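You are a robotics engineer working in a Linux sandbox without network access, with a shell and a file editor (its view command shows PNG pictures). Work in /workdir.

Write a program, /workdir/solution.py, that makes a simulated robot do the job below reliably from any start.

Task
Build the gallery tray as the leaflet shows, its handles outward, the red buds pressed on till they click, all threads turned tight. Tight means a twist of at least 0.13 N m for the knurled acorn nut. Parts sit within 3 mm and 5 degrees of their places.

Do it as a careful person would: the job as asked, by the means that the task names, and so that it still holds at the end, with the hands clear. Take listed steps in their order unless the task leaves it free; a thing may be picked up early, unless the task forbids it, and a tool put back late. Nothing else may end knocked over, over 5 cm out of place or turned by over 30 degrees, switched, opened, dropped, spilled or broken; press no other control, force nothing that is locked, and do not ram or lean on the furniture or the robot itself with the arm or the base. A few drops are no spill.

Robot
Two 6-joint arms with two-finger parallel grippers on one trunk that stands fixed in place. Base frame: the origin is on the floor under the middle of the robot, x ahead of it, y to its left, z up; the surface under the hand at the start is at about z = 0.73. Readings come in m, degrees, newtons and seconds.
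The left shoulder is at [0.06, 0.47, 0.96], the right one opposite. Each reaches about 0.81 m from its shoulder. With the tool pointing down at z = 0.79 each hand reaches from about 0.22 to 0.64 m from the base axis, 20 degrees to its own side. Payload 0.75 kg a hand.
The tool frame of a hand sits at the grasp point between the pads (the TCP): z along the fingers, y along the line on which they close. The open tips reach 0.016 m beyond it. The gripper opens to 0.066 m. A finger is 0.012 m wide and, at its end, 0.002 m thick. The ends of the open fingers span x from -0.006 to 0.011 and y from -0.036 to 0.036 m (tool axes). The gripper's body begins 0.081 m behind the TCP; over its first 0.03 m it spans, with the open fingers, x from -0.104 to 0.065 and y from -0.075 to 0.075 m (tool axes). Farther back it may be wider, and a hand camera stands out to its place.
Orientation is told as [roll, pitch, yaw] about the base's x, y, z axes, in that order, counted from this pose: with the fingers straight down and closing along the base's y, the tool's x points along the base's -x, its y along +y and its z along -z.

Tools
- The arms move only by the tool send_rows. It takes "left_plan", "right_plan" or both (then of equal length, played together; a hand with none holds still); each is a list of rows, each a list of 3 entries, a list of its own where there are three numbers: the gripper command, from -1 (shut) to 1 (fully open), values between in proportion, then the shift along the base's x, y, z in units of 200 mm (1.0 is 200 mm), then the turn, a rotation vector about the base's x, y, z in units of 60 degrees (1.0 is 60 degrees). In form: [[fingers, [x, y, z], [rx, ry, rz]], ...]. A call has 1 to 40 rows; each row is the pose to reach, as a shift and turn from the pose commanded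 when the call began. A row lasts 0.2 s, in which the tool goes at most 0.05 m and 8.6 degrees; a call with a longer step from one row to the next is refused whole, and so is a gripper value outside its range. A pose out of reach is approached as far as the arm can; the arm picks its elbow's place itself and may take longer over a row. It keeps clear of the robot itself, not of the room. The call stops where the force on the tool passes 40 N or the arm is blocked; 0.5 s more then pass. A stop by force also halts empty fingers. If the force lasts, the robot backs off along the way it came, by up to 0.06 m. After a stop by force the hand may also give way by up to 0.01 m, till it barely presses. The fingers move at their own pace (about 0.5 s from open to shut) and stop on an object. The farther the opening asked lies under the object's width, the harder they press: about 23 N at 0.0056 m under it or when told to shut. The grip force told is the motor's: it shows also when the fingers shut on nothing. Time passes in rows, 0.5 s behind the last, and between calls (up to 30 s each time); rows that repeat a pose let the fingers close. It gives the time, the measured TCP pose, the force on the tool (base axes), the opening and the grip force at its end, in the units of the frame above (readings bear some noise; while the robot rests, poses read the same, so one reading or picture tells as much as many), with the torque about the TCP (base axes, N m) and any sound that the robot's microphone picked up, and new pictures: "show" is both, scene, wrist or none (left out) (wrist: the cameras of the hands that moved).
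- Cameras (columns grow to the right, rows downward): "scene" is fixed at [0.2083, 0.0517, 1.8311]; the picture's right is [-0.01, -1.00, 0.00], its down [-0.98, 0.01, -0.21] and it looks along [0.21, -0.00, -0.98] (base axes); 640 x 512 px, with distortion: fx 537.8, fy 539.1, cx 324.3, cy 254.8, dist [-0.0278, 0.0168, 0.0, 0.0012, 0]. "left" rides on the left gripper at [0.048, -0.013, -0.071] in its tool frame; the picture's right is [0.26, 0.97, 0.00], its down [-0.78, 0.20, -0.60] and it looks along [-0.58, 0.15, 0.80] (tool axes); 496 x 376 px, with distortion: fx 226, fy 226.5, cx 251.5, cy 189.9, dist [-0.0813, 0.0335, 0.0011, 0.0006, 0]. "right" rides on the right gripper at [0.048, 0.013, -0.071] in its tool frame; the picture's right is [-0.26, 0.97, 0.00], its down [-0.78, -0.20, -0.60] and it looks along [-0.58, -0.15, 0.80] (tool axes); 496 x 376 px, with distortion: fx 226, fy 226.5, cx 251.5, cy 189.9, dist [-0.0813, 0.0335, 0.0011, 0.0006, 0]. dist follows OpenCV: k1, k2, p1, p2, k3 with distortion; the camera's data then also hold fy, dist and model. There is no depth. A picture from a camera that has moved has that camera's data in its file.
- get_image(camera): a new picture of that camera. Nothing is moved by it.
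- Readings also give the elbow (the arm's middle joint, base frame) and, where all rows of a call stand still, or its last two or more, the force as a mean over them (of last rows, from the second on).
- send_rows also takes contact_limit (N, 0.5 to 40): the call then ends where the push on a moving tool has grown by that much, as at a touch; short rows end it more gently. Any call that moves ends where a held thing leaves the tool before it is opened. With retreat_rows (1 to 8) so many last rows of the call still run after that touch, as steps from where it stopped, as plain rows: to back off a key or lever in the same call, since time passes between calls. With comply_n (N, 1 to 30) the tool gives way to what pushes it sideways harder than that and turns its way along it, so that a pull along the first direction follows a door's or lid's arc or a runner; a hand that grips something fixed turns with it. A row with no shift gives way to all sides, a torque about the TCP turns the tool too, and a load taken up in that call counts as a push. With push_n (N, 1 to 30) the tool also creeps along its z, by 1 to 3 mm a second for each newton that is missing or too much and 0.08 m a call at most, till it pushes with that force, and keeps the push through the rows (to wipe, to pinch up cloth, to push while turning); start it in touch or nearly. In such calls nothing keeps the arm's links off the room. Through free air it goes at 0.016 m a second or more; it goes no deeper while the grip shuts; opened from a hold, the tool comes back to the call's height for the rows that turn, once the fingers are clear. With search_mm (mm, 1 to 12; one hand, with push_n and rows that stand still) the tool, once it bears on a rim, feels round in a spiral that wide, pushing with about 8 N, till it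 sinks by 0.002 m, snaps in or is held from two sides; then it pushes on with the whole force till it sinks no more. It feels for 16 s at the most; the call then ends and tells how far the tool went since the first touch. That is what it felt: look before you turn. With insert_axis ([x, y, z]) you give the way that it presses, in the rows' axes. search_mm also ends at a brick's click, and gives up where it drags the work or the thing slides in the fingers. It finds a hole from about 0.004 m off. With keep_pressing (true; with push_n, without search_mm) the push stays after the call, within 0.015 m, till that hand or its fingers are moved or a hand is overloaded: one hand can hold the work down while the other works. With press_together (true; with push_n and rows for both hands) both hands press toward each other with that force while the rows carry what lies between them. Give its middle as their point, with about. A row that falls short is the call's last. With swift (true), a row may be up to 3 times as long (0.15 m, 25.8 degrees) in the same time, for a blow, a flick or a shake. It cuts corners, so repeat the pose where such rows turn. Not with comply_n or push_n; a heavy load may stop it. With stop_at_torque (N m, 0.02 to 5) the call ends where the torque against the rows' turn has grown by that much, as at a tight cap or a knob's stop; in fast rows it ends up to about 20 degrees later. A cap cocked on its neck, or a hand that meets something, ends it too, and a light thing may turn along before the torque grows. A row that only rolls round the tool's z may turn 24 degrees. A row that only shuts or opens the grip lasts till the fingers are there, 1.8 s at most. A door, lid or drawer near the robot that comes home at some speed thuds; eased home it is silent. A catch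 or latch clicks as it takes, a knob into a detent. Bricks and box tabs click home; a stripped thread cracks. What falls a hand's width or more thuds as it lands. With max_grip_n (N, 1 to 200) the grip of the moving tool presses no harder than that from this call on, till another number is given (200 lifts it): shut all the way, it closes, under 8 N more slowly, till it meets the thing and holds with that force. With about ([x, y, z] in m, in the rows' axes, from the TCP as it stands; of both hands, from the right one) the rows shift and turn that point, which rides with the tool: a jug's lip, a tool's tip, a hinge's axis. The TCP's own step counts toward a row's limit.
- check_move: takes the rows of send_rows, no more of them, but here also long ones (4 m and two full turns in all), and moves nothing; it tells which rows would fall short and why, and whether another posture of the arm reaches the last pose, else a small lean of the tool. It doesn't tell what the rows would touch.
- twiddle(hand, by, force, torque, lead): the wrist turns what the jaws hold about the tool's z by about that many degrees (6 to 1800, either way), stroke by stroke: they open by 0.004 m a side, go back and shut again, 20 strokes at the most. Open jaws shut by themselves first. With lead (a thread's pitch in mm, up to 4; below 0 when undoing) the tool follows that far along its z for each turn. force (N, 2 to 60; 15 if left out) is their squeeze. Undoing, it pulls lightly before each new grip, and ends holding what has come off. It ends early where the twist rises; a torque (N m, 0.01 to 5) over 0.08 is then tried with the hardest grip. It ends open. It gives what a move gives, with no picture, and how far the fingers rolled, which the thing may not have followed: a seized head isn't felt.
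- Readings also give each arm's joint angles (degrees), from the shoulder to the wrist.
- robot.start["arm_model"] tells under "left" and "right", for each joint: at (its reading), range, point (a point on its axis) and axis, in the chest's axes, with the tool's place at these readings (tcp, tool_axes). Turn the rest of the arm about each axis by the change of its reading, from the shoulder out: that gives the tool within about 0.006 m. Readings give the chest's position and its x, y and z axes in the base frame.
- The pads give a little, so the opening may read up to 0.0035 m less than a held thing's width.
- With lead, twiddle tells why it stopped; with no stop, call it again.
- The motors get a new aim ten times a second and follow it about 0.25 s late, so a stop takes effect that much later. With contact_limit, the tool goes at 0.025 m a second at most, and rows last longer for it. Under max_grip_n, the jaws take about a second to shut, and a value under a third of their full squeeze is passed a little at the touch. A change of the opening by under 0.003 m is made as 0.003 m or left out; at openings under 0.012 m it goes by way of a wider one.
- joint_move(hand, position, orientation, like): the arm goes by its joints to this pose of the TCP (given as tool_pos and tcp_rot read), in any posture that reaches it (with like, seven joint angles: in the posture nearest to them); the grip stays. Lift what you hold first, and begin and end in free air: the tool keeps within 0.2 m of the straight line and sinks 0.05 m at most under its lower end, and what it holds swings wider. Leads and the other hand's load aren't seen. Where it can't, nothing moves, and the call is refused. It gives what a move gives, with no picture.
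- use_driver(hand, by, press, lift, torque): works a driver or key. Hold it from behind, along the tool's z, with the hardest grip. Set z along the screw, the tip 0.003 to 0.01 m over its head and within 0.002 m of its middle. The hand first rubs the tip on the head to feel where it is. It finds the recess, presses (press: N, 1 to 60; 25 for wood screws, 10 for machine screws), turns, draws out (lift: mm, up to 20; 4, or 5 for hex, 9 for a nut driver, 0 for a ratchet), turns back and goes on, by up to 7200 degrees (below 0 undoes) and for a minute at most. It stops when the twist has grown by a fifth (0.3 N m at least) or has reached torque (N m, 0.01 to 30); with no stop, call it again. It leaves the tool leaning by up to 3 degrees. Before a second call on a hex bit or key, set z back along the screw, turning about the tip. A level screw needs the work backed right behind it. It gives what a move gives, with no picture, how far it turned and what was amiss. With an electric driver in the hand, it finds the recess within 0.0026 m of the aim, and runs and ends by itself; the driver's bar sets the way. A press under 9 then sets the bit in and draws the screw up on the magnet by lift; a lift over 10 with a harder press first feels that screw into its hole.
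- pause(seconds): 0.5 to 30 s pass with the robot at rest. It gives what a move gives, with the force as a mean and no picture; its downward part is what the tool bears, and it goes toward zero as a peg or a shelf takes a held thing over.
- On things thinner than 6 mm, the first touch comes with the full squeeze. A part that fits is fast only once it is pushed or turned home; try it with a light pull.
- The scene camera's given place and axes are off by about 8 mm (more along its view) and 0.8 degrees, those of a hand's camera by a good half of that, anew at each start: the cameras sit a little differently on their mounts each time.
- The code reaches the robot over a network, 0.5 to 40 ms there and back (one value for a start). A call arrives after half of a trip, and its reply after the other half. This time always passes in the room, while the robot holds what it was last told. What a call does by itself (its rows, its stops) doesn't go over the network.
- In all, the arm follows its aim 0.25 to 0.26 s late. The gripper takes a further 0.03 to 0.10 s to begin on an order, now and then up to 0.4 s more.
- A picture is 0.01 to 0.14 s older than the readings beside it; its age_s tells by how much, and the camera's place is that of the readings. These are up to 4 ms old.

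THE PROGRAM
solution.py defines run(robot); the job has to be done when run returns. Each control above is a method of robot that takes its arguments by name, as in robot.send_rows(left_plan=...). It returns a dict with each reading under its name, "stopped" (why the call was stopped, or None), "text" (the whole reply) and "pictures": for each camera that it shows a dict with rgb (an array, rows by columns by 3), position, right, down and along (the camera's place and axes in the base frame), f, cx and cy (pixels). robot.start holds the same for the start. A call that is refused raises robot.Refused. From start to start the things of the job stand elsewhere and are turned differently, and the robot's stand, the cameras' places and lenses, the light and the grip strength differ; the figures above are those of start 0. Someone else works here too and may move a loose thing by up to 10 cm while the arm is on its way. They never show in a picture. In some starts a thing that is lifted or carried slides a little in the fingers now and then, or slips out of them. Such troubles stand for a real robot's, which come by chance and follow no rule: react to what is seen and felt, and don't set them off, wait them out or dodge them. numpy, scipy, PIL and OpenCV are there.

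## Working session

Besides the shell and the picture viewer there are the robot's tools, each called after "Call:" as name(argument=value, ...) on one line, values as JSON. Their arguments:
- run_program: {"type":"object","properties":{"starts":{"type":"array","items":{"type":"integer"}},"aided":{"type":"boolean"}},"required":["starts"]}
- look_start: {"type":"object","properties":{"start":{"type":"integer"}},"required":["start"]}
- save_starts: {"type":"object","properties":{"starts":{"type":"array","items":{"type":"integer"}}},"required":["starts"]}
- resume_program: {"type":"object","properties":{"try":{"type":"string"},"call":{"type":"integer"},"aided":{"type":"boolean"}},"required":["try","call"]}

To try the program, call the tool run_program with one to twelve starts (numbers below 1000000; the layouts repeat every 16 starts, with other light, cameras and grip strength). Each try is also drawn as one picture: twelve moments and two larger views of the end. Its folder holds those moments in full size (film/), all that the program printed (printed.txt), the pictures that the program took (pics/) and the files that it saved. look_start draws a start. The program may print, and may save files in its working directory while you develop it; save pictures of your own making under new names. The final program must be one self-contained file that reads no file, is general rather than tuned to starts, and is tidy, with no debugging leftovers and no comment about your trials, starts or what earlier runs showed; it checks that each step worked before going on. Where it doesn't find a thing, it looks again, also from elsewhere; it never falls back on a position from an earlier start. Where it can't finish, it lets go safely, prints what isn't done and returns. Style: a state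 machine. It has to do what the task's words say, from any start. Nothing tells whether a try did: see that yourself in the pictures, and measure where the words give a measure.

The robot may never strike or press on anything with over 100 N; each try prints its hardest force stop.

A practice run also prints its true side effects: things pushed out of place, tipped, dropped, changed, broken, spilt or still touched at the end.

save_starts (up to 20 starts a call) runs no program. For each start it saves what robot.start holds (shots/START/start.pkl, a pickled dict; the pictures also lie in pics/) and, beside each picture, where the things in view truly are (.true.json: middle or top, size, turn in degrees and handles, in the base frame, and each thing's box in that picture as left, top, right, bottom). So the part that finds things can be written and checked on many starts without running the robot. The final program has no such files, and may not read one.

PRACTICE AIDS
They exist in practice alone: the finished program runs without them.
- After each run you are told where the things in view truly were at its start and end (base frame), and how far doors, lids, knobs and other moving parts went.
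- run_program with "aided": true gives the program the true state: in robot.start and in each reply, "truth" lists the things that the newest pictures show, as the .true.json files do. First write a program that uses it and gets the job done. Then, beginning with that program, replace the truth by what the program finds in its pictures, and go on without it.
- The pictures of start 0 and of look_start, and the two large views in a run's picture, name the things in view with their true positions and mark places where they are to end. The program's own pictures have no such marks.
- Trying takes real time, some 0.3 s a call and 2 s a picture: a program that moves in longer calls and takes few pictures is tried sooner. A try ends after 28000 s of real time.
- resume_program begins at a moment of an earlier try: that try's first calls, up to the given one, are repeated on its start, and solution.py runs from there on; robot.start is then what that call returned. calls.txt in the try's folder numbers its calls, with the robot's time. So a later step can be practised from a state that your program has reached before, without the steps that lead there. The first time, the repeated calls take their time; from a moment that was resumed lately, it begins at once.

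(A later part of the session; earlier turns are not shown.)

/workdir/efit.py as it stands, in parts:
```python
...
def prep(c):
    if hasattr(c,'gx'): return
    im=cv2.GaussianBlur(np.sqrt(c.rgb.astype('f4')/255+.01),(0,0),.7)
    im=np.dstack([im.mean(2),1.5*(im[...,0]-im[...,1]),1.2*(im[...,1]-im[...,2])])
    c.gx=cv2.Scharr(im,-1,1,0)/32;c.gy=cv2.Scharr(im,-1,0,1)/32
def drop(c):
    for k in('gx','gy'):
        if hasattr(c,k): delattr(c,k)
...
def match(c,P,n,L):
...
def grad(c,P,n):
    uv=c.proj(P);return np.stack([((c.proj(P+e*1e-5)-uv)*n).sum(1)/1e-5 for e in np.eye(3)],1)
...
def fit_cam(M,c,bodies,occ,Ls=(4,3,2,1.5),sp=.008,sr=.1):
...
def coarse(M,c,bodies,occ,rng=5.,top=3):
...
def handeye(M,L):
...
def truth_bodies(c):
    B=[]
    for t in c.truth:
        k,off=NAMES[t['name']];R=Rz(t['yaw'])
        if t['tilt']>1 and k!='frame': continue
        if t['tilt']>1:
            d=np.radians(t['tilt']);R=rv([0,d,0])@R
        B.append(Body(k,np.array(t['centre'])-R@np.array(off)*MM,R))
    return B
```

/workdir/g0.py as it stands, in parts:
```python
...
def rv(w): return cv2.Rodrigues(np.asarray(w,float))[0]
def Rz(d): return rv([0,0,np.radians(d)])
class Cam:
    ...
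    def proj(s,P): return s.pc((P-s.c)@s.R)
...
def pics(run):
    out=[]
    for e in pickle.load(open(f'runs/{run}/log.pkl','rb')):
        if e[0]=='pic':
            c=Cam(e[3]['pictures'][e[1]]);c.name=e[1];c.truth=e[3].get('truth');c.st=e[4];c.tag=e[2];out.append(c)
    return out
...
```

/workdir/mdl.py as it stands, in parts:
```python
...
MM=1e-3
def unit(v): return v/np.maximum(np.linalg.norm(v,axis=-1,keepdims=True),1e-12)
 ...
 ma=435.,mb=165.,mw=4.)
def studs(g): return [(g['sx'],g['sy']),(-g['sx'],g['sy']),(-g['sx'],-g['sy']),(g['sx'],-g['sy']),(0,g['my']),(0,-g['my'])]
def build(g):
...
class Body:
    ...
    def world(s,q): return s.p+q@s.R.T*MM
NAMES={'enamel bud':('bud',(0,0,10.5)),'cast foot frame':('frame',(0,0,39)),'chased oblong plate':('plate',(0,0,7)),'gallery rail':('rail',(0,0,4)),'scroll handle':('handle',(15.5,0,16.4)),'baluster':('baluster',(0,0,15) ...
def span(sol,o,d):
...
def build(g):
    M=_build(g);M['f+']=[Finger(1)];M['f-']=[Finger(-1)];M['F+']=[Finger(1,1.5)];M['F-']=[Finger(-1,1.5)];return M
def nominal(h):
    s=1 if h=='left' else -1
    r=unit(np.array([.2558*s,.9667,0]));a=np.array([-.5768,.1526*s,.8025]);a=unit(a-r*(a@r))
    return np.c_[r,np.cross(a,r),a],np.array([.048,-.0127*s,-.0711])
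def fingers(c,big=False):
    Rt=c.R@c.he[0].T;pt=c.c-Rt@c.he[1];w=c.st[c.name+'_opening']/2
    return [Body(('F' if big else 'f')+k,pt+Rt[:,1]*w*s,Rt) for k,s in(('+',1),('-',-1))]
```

```bash
cd /workdir; python3 - <<'E'
import re
s=open('mdl.py').read()
s=s.replace("def studs(g):","""G.update(sx=112.,sy=45.,my=72.,fr=12.,fia=104.,fib=64.,fir=5.,fz0=14.,fz1=22.,ftx=109.,fty=69.,ftr=9.,st_r=2.5,st_R=2.9,st_z=66.5,ms_r=2.5,ms_z=75.5,
 pr=5.,pw=2.,pz=2.,ph=3.5,rr=10.,ria=104.,rib=65.,rir=5.,rh=3.4,ha=9.3,hb=54.3,hr=8.,hz=8.,hh=3.3,lx0=4.,ly=24.,lx=31.,lz=20.,lr=3.,lr2=4.5,
 b_h=3.6,o_h=3.6,u_r0=7.6,u_r1=8.,u_r2=7.2,u_r3=5.,u_r4=2.5,u_z=20.,ma=438.,mb=164.,mw=4.)
def studs(g):""").replace("(0,0,10.5)","(0,0,10)").replace("(15.5,0,16.4)","(15.2,0,16.4)")
open('mdl.py','w').write(s)
s=open('efit.py').read()
s=s.replace("np.sqrt(c.rgb.astype('f4')/255+.01)","c.rgb.astype('f4')/255*.8")
s=s.replace("        k,off=NAMES[t['name']];","        if t['name'] not in NAMES: continue\n        k,off=NAMES[t['name']];")
open('efit.py','w').write(s)
E
cat > t4.py <<'E'
from efit import *
import sys,time,glob,os
M=build(G)
OFF={4:(0,.05),2:(0,.05),5:(0,.05),12:(0,.05),7:(.05,0),13:(0,.1)}
def matbody(P):
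    t=[t for t in P[0].truth if 'rail' in t['name']] or [t for c in P for t in c.truth if 'rail' in t['name']]
    t=t[0];R=Rz(t['yaw']+90)
    return Body('mat',np.r_[(np.array(t['centre'])+R@[-.066,.297,0])[:2],.74],Rz(t['yaw']))
if __name__=='__main__':
 for run in sys.argv[1:]:
  P=[c for c in pics(run) if c.name!='scene'];mat=matbody(P);t=time.time()
  for h in('left','right'):
    L=[c for c in P if c.name==h];he=handeye(M,L);Rn,pn=nominal(h)
    for c in L:
        c.he=he;Rt=c.R@Rn.T;pt=c.c-Rt@pn;c.Rt0,c.pt0=Rt,pt;c.R=Rt@he[0];c.c=pt+Rt@he[1];c.mat=mat
        B=truth_bodies(c)+[mat];occ=lambda c:B+fingers(c,True);best=(-1,)
        c1=c.c.copy();R1=c.R.copy()
        for R in coarse(M,c,B,occ(c),6.):
            c.R=R;c.c=c1.copy();q=fit_cam(M,c,B,occ,(5,4,3,2,1.5))
            if q[0]>best[0]: best=(q[0],q[1],c.R,c.c)
        c.q=best[:2] if best[0]>0 else (0,0)
        if best[0]>0: c.R,c.c=best[2:]
        drop(c)
  print(run,time.time()-t,np.percentile([c.q[0] for c in P],[5,25,50,75]).round(2),flush=True)
  pickle.dump(P,open(f'v/{run}.pkl','wb'))
E
export OMP_NUM_THREADS=1 OPENBLAS_NUM_THREADS=1
(python3 t4.py 003_start0 004_start1{6,7,8,9} 005_start2{0,1,2,3} > v/t4a.txt 2>&1 &) ; (python3 t4.py 005_start2{4,5,6,7,8,9} 005_start3{0,1} > v/t4b.txt 2>&1 &)
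python3 - <<'E'
import pickle,numpy as np
from g0 import *
for i in (0,5):
  s=pickle.load(open(f'shots/{i}/start.pkl','rb'))
  for h in('left','right'):
    m=s['arm_model'][h];P=np.array(m['point']);A=np.array(m['axis']);tcp=np.array(m['tcp']);T=np.array(m['tool_axes']).T
    # undo to zero pose
    for j in range(7):
        if j==2: continue
        R=rv(-A[j]/np.linalg.norm(A[j])*np.radians(m['at'][j]))
        P[j+1:]=(P[j+1:]-P[j])@R.T+P[j];A[j+1:]=A[j+1:]@R.T;tcp=R@(tcp-P[j])+P[j];T=R@T
    print(h,(P*1000).round(1).tolist(),A.round(3).tolist(),(tcp*1000).round(1),T.round(3).tolist())
E
```

```text
left [[60.0, 470.0, -48.0], [60.0, 470.0, 0.0], [60.0, 470.0, 0.0], [119.5, 470.0, 300.1], [119.6, 470.0, 500.0], [119.6, 470.0, 600.1], [119.7, 470.0, 704.8]] [[0.0, 0.0, -1.0], [0.0, 1.0, 0.0], [0.0, 0.0, 0.0], [0.0, 1.0, 0.0], [-0.0, -0.0, -1.0], [0.0, 1.0, -0.0], [-0.0, 0.0, -1.0]] [119.5 470.  799.8] [[1.0, 0.001, -0.001], [-0.001, 1.0, -0.0], [0.001, -0.0, 1.0]]
right [[60.0, -470.0, -48.1], [60.0, -470.0, 0.0], [60.0, -470.0, 0.0], [119.6, -470.0, 300.0], [119.6, -470.0, 499.9], [119.5, -470.0, 600.0], [119.6, -470.0, 704.7]] [[0.0, 0.0, 1.0], [-0.0, 1.0, 0.0], [0.0, 0.0, 0.0], [-0.0, 1.0, 0.0], [0.0, -0.0, 1.0], [0.0, 1.0, 0.0], [0.0, -0.0, 1.0]] [ 119.5 -470.   799.7] [[1.0, -0.001, -0.001], [0.001, 1.0, -0.0], [0.001, 0.0, 1.0]]
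left [[60.0, 470.0, -48.0], [60.0, 470.0, 0.0], [60.0, 470.0, 0.0], [119.5, 470.0, 300.0], [119.5, 470.0, 500.1], [119.6, 469.9, 600.0], [119.6, 469.9, 704.7]] [[0.0, 0.0, -1.0], [0.0, 1.0, 0.0], [0.0, 0.0, 0.0], [0.0, 1.0, -0.0], [-0.0, 0.0, -1.0], [0.0, 1.0, 0.0], [-0.0, 0.0, -1.0]] [119.5 470.  799.8] [[1.0, 0.001, -0.001], [-0.001, 1.0, -0.0], [0.001, 0.0, 1.0]]
right [[60.0, -470.0, -48.1], [60.0, -470.0, 0.0], [60.0, -470.0, 0.0], [119.5, -470.0, 300.0], [119.5, -470.0, 500.0], [119.4, -470.0, 600.1], [119.5, -470.0, 704.9]] [[0.0, 0.0, 1.0], [-0.0, 1.0, 0.0], [0.0, 0.0, 0.0], [-0.0, 1.0, 0.0], [-0.0, 0.0, 1.0], [-0.0, 1.0, -0.0], [-0.0, 0.0, 1.0]] [ 119.4 -470.   799.8] [[1.0, -0.001, -0.001], [0.001, 1.0, 0.0], [0.001, -0.0, 1.0]]
```

```bash
cd /workdir; cat > kin.py <<'E'
import numpy as np
from g0 import rv,Rot
def Ry(a): c,s=np.cos(a),np.sin(a);return np.array([[c,0,s],[0,1,0],[-s,0,c]])
def Rzr(a): c,s=np.cos(a),np.sin(a);return np.array([[c,-s,0],[s,c,0],[0,0,1]])
def chain(h,q):
    s=-1 if h=='left' else 1
    R=np.eye(3);p=np.array([.06,-s*.47,.96]);A=[];P=[]
    for a,ax,d in zip(q,'zyyzyz',([0,0,0],[.0595,0,.3],[0,0,.2],[0,0,.1],[0,0,.1048],[0,0,.095])):
        A.append(R[:,2]*s if ax=='z' else R[:,1]);P.append(p);R=R@(Rzr(s*a) if ax=='z' else Ry(a));p=p+R@d
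    return R,p,np.array(A),np.array(P)
def fk(h,q): return chain(h,q)[:2]
def jac(h,q):
    R,p,A,P=chain(h,q);return np.r_[np.cross(A,p-P).T,A.T]
def ikn(h,R,p,q):
    for i in range(6):
        R1,p1=fk(h,q);J=jac(h,q);e=np.r_[p-p1,Rot.from_matrix(R@R1.T).as_rotvec()]
        q=q+np.linalg.solve(J.T@J+1e-7*np.eye(6),J.T@e)
    return q
def joints(st,h): return np.radians(np.delete(st[h+'_joint angles'],2))
def gravity(h,q):
    R,p,A,P=chain(h,q);pts=[(P[1]+P[2])/2,(P[2]+P[4])/2,P[4]+R[:,2]*.09-R[:,0]*.01];ms=[.8,.75,.9];first=[1,2,5]
    t=np.zeros(6)
    for c,m,k in zip(pts,ms,first):
        t[:k+1]+=np.einsum('ij,ij->i',A,np.cross(c-P,[0,0,-9.81*m]))[:k+1]
    return t
E
sleep 200; cat v/t4a.txt v/t4b.txt | grep -v ' he '; cat v/t4a.txt v/t4b.txt | grep ' he ' | python3 -c "
import sys,re,numpy as np
A=np.array([[float(x) for x in re.findall(r'-?\d+\.\d*',l)] for l in sys.stdin]);print(A[::2].mean(0).round(2),A[1::2].mean(0).round(2),A.std(0).round(2),np.abs(A).max(0))"
```

```text
003_start0 11.683439016342163 [0.34 0.44 0.64 0.71]
004_start16 28.563491344451904 [0.48 0.61 0.71 0.79]
004_start17 33.14125180244446 [0.48 0.59 0.66 0.72]
004_start18 30.752700805664062 [0.49 0.67 0.74 0.77]
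004_start19 27.629889488220215 [0.51 0.61 0.69 0.75]
005_start20 29.048367261886597 [0.48 0.57 0.63 0.75]
005_start21 24.21088171005249 [0.54 0.64 0.68 0.75]
005_start22 32.14681315422058 [0.37 0.5  0.63 0.72]
005_start24 29.28775906562805 [0.46 0.56 0.68 0.73]
005_start25 33.38206958770752 [0.42 0.58 0.62 0.69]
005_start26 28.826216459274292 [0.45 0.66 0.72 0.76]
005_start27 32.18091058731079 [0.53 0.63 0.69 0.75]
005_start28 30.109639644622803 [0.48 0.61 0.68 0.72]
005_start29 26.738781452178955 [0.45 0.66 0.72 0.74]
005_start30 24.685319900512695 [0.44 0.58 0.65 0.72]
[-0.64 -1.04 -2.04 -0.07  0.08  0.02  0.37] [ 0.06  1.2  -5.18 -0.04  0.07  0.04  0.38] [3.31 2.99 4.02 0.09 0.02 0.06 0.05] [ 6.9   7.9  12.3   0.2   0.12  0.16  0.49]
```

```bash
cd /workdir; sleep 30; cat > t5.py <<'E'
from efit import *
import glob,copy
F=dict(xn=8.6,zn=16.,xf=-.7,zf=15.6,sn=.165,sf=.359,tilt=.1,gap=0.,b0=1.6,bs=.41)
def fpts(F,w):
    P=[];T=[]
    for sg in(1,-1):
        def seg(a,b,n,back=False):
            f=((np.arange(n)+.5)/n)[:,None];q=np.array(a)*(1-f)+np.array(b)*f
            y=F['b0']+F['bs']*(16-q[:,1]) if back else F['gap']+F['tilt']*(16-q[:,1])
            p=np.c_[q[:,0],(y+w*500)*sg,q[:,1]]*MM;P.append(p);T.append(np.tile(unit(p[-1]-p[0]),(n,1)))
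        n=(F['xn'],F['zn']);f=(F['xf'],F['zf'])
        seg(f,(f[0]-50*F['sf'],f[1]-50),30);seg(np.array(n)*.85+np.array(f)*.15,np.array(n)*.15+np.array(f)*.85,10);seg(n,(n[0]+25*F['sn'],n[1]-25),20,True)
    return np.concatenate(P),np.concatenate(T)
sets=[]
for f in sorted(glob.glob('v/00*.pkl'))[1:]:
    P=pickle.load(open(f,'rb'))
    for h in('left','right'):
        L=[c for c in P if c.name==h and c.st[h+'_opening']>.015];L=L[::2][:12];sets.append([h,*L[0].he,L])
        for c in L: prep(c);c.rgb=None;c.gx=c.gx[90:330].astype('f2');c.gy=c.gy[90:330].astype('f2')
keys=list(F);nk=len(keys);N=nk+6*len(sets)
for Lw in(3,3,2,2,1.5,1.5,1.2):
    A=np.zeros((N,N));b=np.zeros(N);A[:nk,:nk]=np.eye(nk)*.01;res=[]
    for i,(h,R,p,L) in enumerate(sets):
        Rn,pn=nominal(h);k=nk+6*i+np.arange(6);pr=np.r_[[1/.004]*3,[1/.006]*3]**2*4;A[k,k]+=pr;b[k]+=pr*np.r_[pn-p,Rot.from_matrix(Rn@R.T).as_rotvec()]
        for c0 in L:
            c=copy.copy(c0);c.gx=c.gx.astype('f4');c.gy=c.gy.astype('f4');c.pp=c.pp-[0,90];c.R,c.c=R,p;w=c.st[h+'_opening'];P,T=fpts(F,w);t=unit(c.proj(P+T*1e-4)-c.proj(P));n=np.c_[t[:,1],-t[:,0]]
            off,ww=match(c,P,n,Lw);res.append(np.where(ww>0,off,np.nan));ww=ww/(1+(off/(.3*Lw))**2);g=grad(c,P,n)
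            J=np.c_[np.array([((fpts({**F,q:F[q]+1e-3},w)[0]-P)*g).sum(1)/1e-3 for q in keys]).T,-g,-np.cross(P-c.c,g)];cols=np.r_[np.arange(nk),k]
            A[np.ix_(cols,cols)]+=J.T@(J*ww[:,None]);b[cols]+=J.T@(ww*off)
    x=np.linalg.solve(A,b)
    for i,q in enumerate(keys): F[q]+=x[i]
    for i,s in enumerate(sets): d=x[nk+6*i:][:6];s[2]=s[2]+d[:3];s[1]=rv(d[3:])@s[1]
    print({k:round(float(v),3) for k,v in F.items()},np.nanmedian(np.abs(res)).round(3))
print(np.nanmedian(res,0)[::3].round(2))
D=np.array([np.r_[(s[2]-nominal(s[0])[1])*1000,np.degrees(Rot.from_matrix(s[1]@nominal(s[0])[0].T).as_rotvec())] for s in sets]);print(D[::2].mean(0).round(2),D[1::2].mean(0).round(2),D.std(0).round(2))
E
python3 t5.py
```

```text
{'xn': 8.702, 'zn': 17.47, 'xf': -0.617, 'zf': 17.346, 'sn': 0.199, 'sf': 0.361, 'tilt': 0.099, 'gap': 0.123, 'b0': 2.53, 'bs': 0.421} 0.492
{'xn': 9.043, 'zn': 16.317, 'xf': -0.722, 'zf': 16.422, 'sn': 0.201, 'sf': 0.363, 'tilt': 0.101, 'gap': 0.006, 'b0': 2.165, 'bs': 0.433} 0.224
{'xn': 9.093, 'zn': 16.191, 'xf': -0.721, 'zf': 16.268, 'sn': 0.2, 'sf': 0.363, 'tilt': 0.101, 'gap': -0.026, 'b0': 2.092, 'bs': 0.435} 0.132
{'xn': 9.102, 'zn': 16.168, 'xf': -0.718, 'zf': 16.248, 'sn': 0.2, 'sf': 0.364, 'tilt': 0.101, 'gap': -0.032, 'b0': 2.081, 'bs': 0.435} 0.125
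{'xn': 9.105, 'zn': 16.159, 'xf': -0.713, 'zf': 16.235, 'sn': 0.2, 'sf': 0.363, 'tilt': 0.101, 'gap': -0.036, 'b0': 2.077, 'bs': 0.435} 0.123
{'xn': 9.106, 'zn': 16.155, 'xf': -0.712, 'zf': 16.232, 'sn': 0.2, 'sf': 0.363, 'tilt': 0.101, 'gap': -0.037, 'b0': 2.076, 'bs': 0.435} 0.124
{'xn': 9.094, 'zn': 16.162, 'xf': -0.718, 'zf': 16.232, 'sn': 0.2, 'sf': 0.363, 'tilt': 0.101, 'gap': -0.036, 'b0': 2.094, 'bs': 0.435} 0.133
[-0.02 -0.04 -0.05 -0.03 -0.02 -0.02  0.    0.04 -0.   -0.01  0.03  0.01
 -0.02 -0.03 -0.04  0.02  0.06  0.01 -0.02  0.01 -0.03  0.02 -0.01 -0.01
 -0.02  0.01  0.03  0.03  0.01  0.02 -0.02 -0.03 -0.   -0.01  0.    0.01
 -0.    0.02  0.02 -0.  ]
[-0.52 -0.94  1.5  -0.15 -0.   -0.05] [ 0.52  1.37 -1.5  -0.08  0.01  0.18] [3.06 2.83 4.09 0.26 0.16 0.27]
```

```bash
cd /workdir && ls -la && wc -l *.py
```

```text
total 96
drwxr-xr-x  7 agent agent  4096 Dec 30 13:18 .
drwxr-xr-x 22 root  root   4096 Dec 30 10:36 ..
-rw-r--r--  1 agent agent  1737 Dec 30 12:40 base0.py
-rw-r--r--  1 agent agent  5356 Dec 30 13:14 efit.py
-rw-r--r--  1 agent agent  2289 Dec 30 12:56 fing0.py
-rw-r--r--  1 agent agent  1590 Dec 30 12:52 g0.py
-rw-r--r--  1 agent agent  1191 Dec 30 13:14 kin.py
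-rw-r--r--  1 agent agent 11690 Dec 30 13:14 mdl.py
-rw-r--r--  1 agent agent   594 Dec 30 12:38 mont.py
drwxr-xr-x  2 agent agent  4096 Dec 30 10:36 pics
drwxr-xr-x 20 agent agent  4096 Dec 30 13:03 runs
drwxr-xr-x 18 agent agent  4096 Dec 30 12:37 shots
-rw-r--r--  1 agent agent  3932 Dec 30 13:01 solution.py
drwxr-xr-x  3 agent agent  4096 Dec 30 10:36 start0
-rw-r--r--  1 agent agent  1026 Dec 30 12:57 t1.py
-rw-r--r--  1 agent agent  3128 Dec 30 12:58 t2.py
-rw-r--r--  1 agent agent  2639 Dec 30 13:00 t3.py
-rw-r--r--  1 agent agent  1215 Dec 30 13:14 t4.py
-rw-r--r--  1 agent agent  2427 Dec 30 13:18 t5.py
drwxr-xr-x  2 agent agent  4096 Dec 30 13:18 v
   34 base0.py
   95 efit.py
   30 fing0.py
   31 g0.py
   25 kin.py
  170 mdl.py
   12 mont.py
   79 solution.py
   23 t1.py
   56 t2.py
   34 t3.py
   25 t4.py
   35 t5.py
  649 total
```

```bash
cd /workdir && cat base0.py g0.py kin.py
```

```text
import numpy as np, pickle, time, os
from scipy.spatial.transform import Rotation as Rot
R0=np.diag([-1.,1,-1])
def rpy2R(r): return Rot.from_euler('xyz',r,degrees=True).as_matrix()@R0
def R2rpy(R): return Rot.from_matrix(R@R0.T).as_euler('xyz',degrees=True)
class Bot:
    def __init__(s,robot):
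        s.r=robot; s.last=robot.start; s.g={'left':1.,'right':1.}; s.log=[]
    def pose(s,h): return np.array(s.last[h+'_tool_pos']),rpy2R(s.last[h+'_tcp_rot'])
    def rows(s,h,rows,**k):
        t=time.time()
        s.last=s.r.send_rows(**{h+'_plan':rows},**k)
        s.log.append(('rows',h,rows,k,{a:b for a,b in s.last.items() if a!='pictures'}))
        if s.last['stopped']: print('STOP',s.last['stopped'])
        return s.last
    def rel(s,h,d,w=(0,0,0),g=None,step=0.04,hold=0,**k):
        if g is not None: s.g[h]=g
        d=np.array(d,float);w=np.array(w,float)
        n=int(max(1,np.ceil(np.linalg.norm(d)/step),np.ceil(np.degrees(np.linalg.norm(w))/8)))
        rows=[[s.g[h],list(d*i/n/0.2),list(np.degrees(w)*i/n/60)] for i in range(1,n+1)]
        rows+= [rows[-1]]*hold
        return s.rows(h,rows,**k)
    def goto(s,h,p,rpy,it=2,**k):
        R=rpy2R(rpy) if np.ndim(rpy)==1 else rpy
        for i in range(it):
            p0,Ra=s.pose(h)
            s.rel(h,np.array(p)-p0,Rot.from_matrix(R@Ra.T).as_rotvec(),**k)
            p0,Ra=s.pose(h)
            print(h,'goto',i,np.round((p0-p)*1000,1),np.round(np.degrees(Rot.from_matrix(Ra@R.T).as_rotvec()),1),s.last[h+'_force'],s.last['t'])
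    def pic(s,c,tag=''):
        r=s.r.get_image(camera=c)
        s.log.append(('pic',c,tag,r,{a:b for a,b in s.last.items() if a!='pictures'}))
        return r
    def save(s,n='log.pkl'): pickle.dump(s.log,open(n,'wb'))
import numpy as np, cv2, pickle
from scipy.spatial.transform import Rotation as Rot
from base0 import rpy2R
def rv(w): return cv2.Rodrigues(np.asarray(w,float))[0]
def Rz(d): return rv([0,0,np.radians(d)])
class Cam:
    def __init__(s,p):
        R=np.c_[p['right'],p['down'],p['along']];u,_,v=np.linalg.svd(R);s.R=u@v;s.c=np.array(p['position'],float)
        s.f=np.array([p['f'],p['fy']]);s.pp=np.array([p['cx'],p['cy']]);s.d=np.array(p['dist']);s.rgb=p['rgb']
        s.R0=s.R.copy();s.c0=s.c.copy()
    def pc(s,Q):
        z=np.maximum(Q[...,2],1e-3);x=Q[...,0]/z;y=Q[...,1]/z;r2=np.minimum(x*x+y*y,4);k1,k2,p1,p2,k3=s.d
        g=1+r2*(k1+r2*k2)
        return np.stack([x*g+2*p1*x*y+p2*(r2+2*x*x),y*g+p1*(r2+2*y*y)+2*p2*x*y],-1)*s.f+s.pp
    def proj(s,P): return s.pc((P-s.c)@s.R)
    def rays(s,uv):
        K=np.array([[s.f[0],0,s.pp[0]],[0,s.f[1],s.pp[1]],[0,0,1]])
        n=cv2.undistortPointsIter(np.asarray(uv,float).reshape(-1,1,2),K,s.d,None,None,(3,20,1e-8)).reshape(-1,2)
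        return np.c_[n,np.ones(len(n))]@s.R.T
    def hit(s,uv,z):
        d=s.rays(uv);return s.c+d*((z-s.c[2])/d[:,2])[:,None]
def pics(run):
    out=[]
    for e in pickle.load(open(f'runs/{run}/log.pkl','rb')):
        if e[0]=='pic':
            c=Cam(e[3]['pictures'][e[1]]);c.name=e[1];c.truth=e[3].get('truth');c.st=e[4];c.tag=e[2];out.append(c)
    return out
def ortho(c,z,x0,x1,y0,y1,res):
    X,Y=np.meshgrid(np.arange(x1,x0,-res),np.arange(y1,y0,-res),indexing='ij')
    uv=c.proj(np.stack([X,Y,X*0+z],-1)).astype('f4')
    return cv2.remap(c.rgb,uv[...,0],uv[...,1],cv2.INTER_CUBIC)
import numpy as np
from g0 import rv,Rot
def Ry(a): c,s=np.cos(a),np.sin(a);return np.array([[c,0,s],[0,1,0],[-s,0,c]])
def Rzr(a): c,s=np.cos(a),np.sin(a);return np.array([[c,-s,0],[s,c,0],[0,0,1]])
def chain(h,q):
    s=-1 if h=='left' else 1
    R=np.eye(3);p=np.array([.06,-s*.47,.96]);A=[];P=[]
    for a,ax,d in zip(q,'zyyzyz',([0,0,0],[.0595,0,.3],[0,0,.2],[0,0,.1],[0,0,.1048],[0,0,.095])):
        A.append(R[:,2]*s if ax=='z' else R[:,1]);P.append(p);R=R@(Rzr(s*a) if ax=='z' else Ry(a));p=p+R@d
    return R,p,np.array(A),np.array(P)
def fk(h,q): return chain(h,q)[:2]
def jac(h,q):
    R,p,A,P=chain(h,q);return np.r_[np.cross(A,p-P).T,A.T]
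def ikn(h,R,p,q):
    for i in range(6):
        R1,p1=fk(h,q);J=jac(h,q);e=np.r_[p-p1,Rot.from_matrix(R@R1.T).as_rotvec()]
        q=q+np.linalg.solve(J.T@J+1e-7*np.eye(6),J.T@e)
    return q
def joints(st,h): return np.radians(np.delete(st[h+'_joint angles'],2))
def gravity(h,q):
    R,p,A,P=chain(h,q);pts=[(P[1]+P[2])/2,(P[2]+P[4])/2,P[4]+R[:,2]*.09-R[:,0]*.01];ms=[.8,.75,.9];first=[1,2,5]
    t=np.zeros(6)
    for c,m,k in zip(pts,ms,first):
        t[:k+1]+=np.einsum('ij,ij->i',A,np.cross(c-P,[0,0,-9.81*m]))[:k+1]
    return t
```

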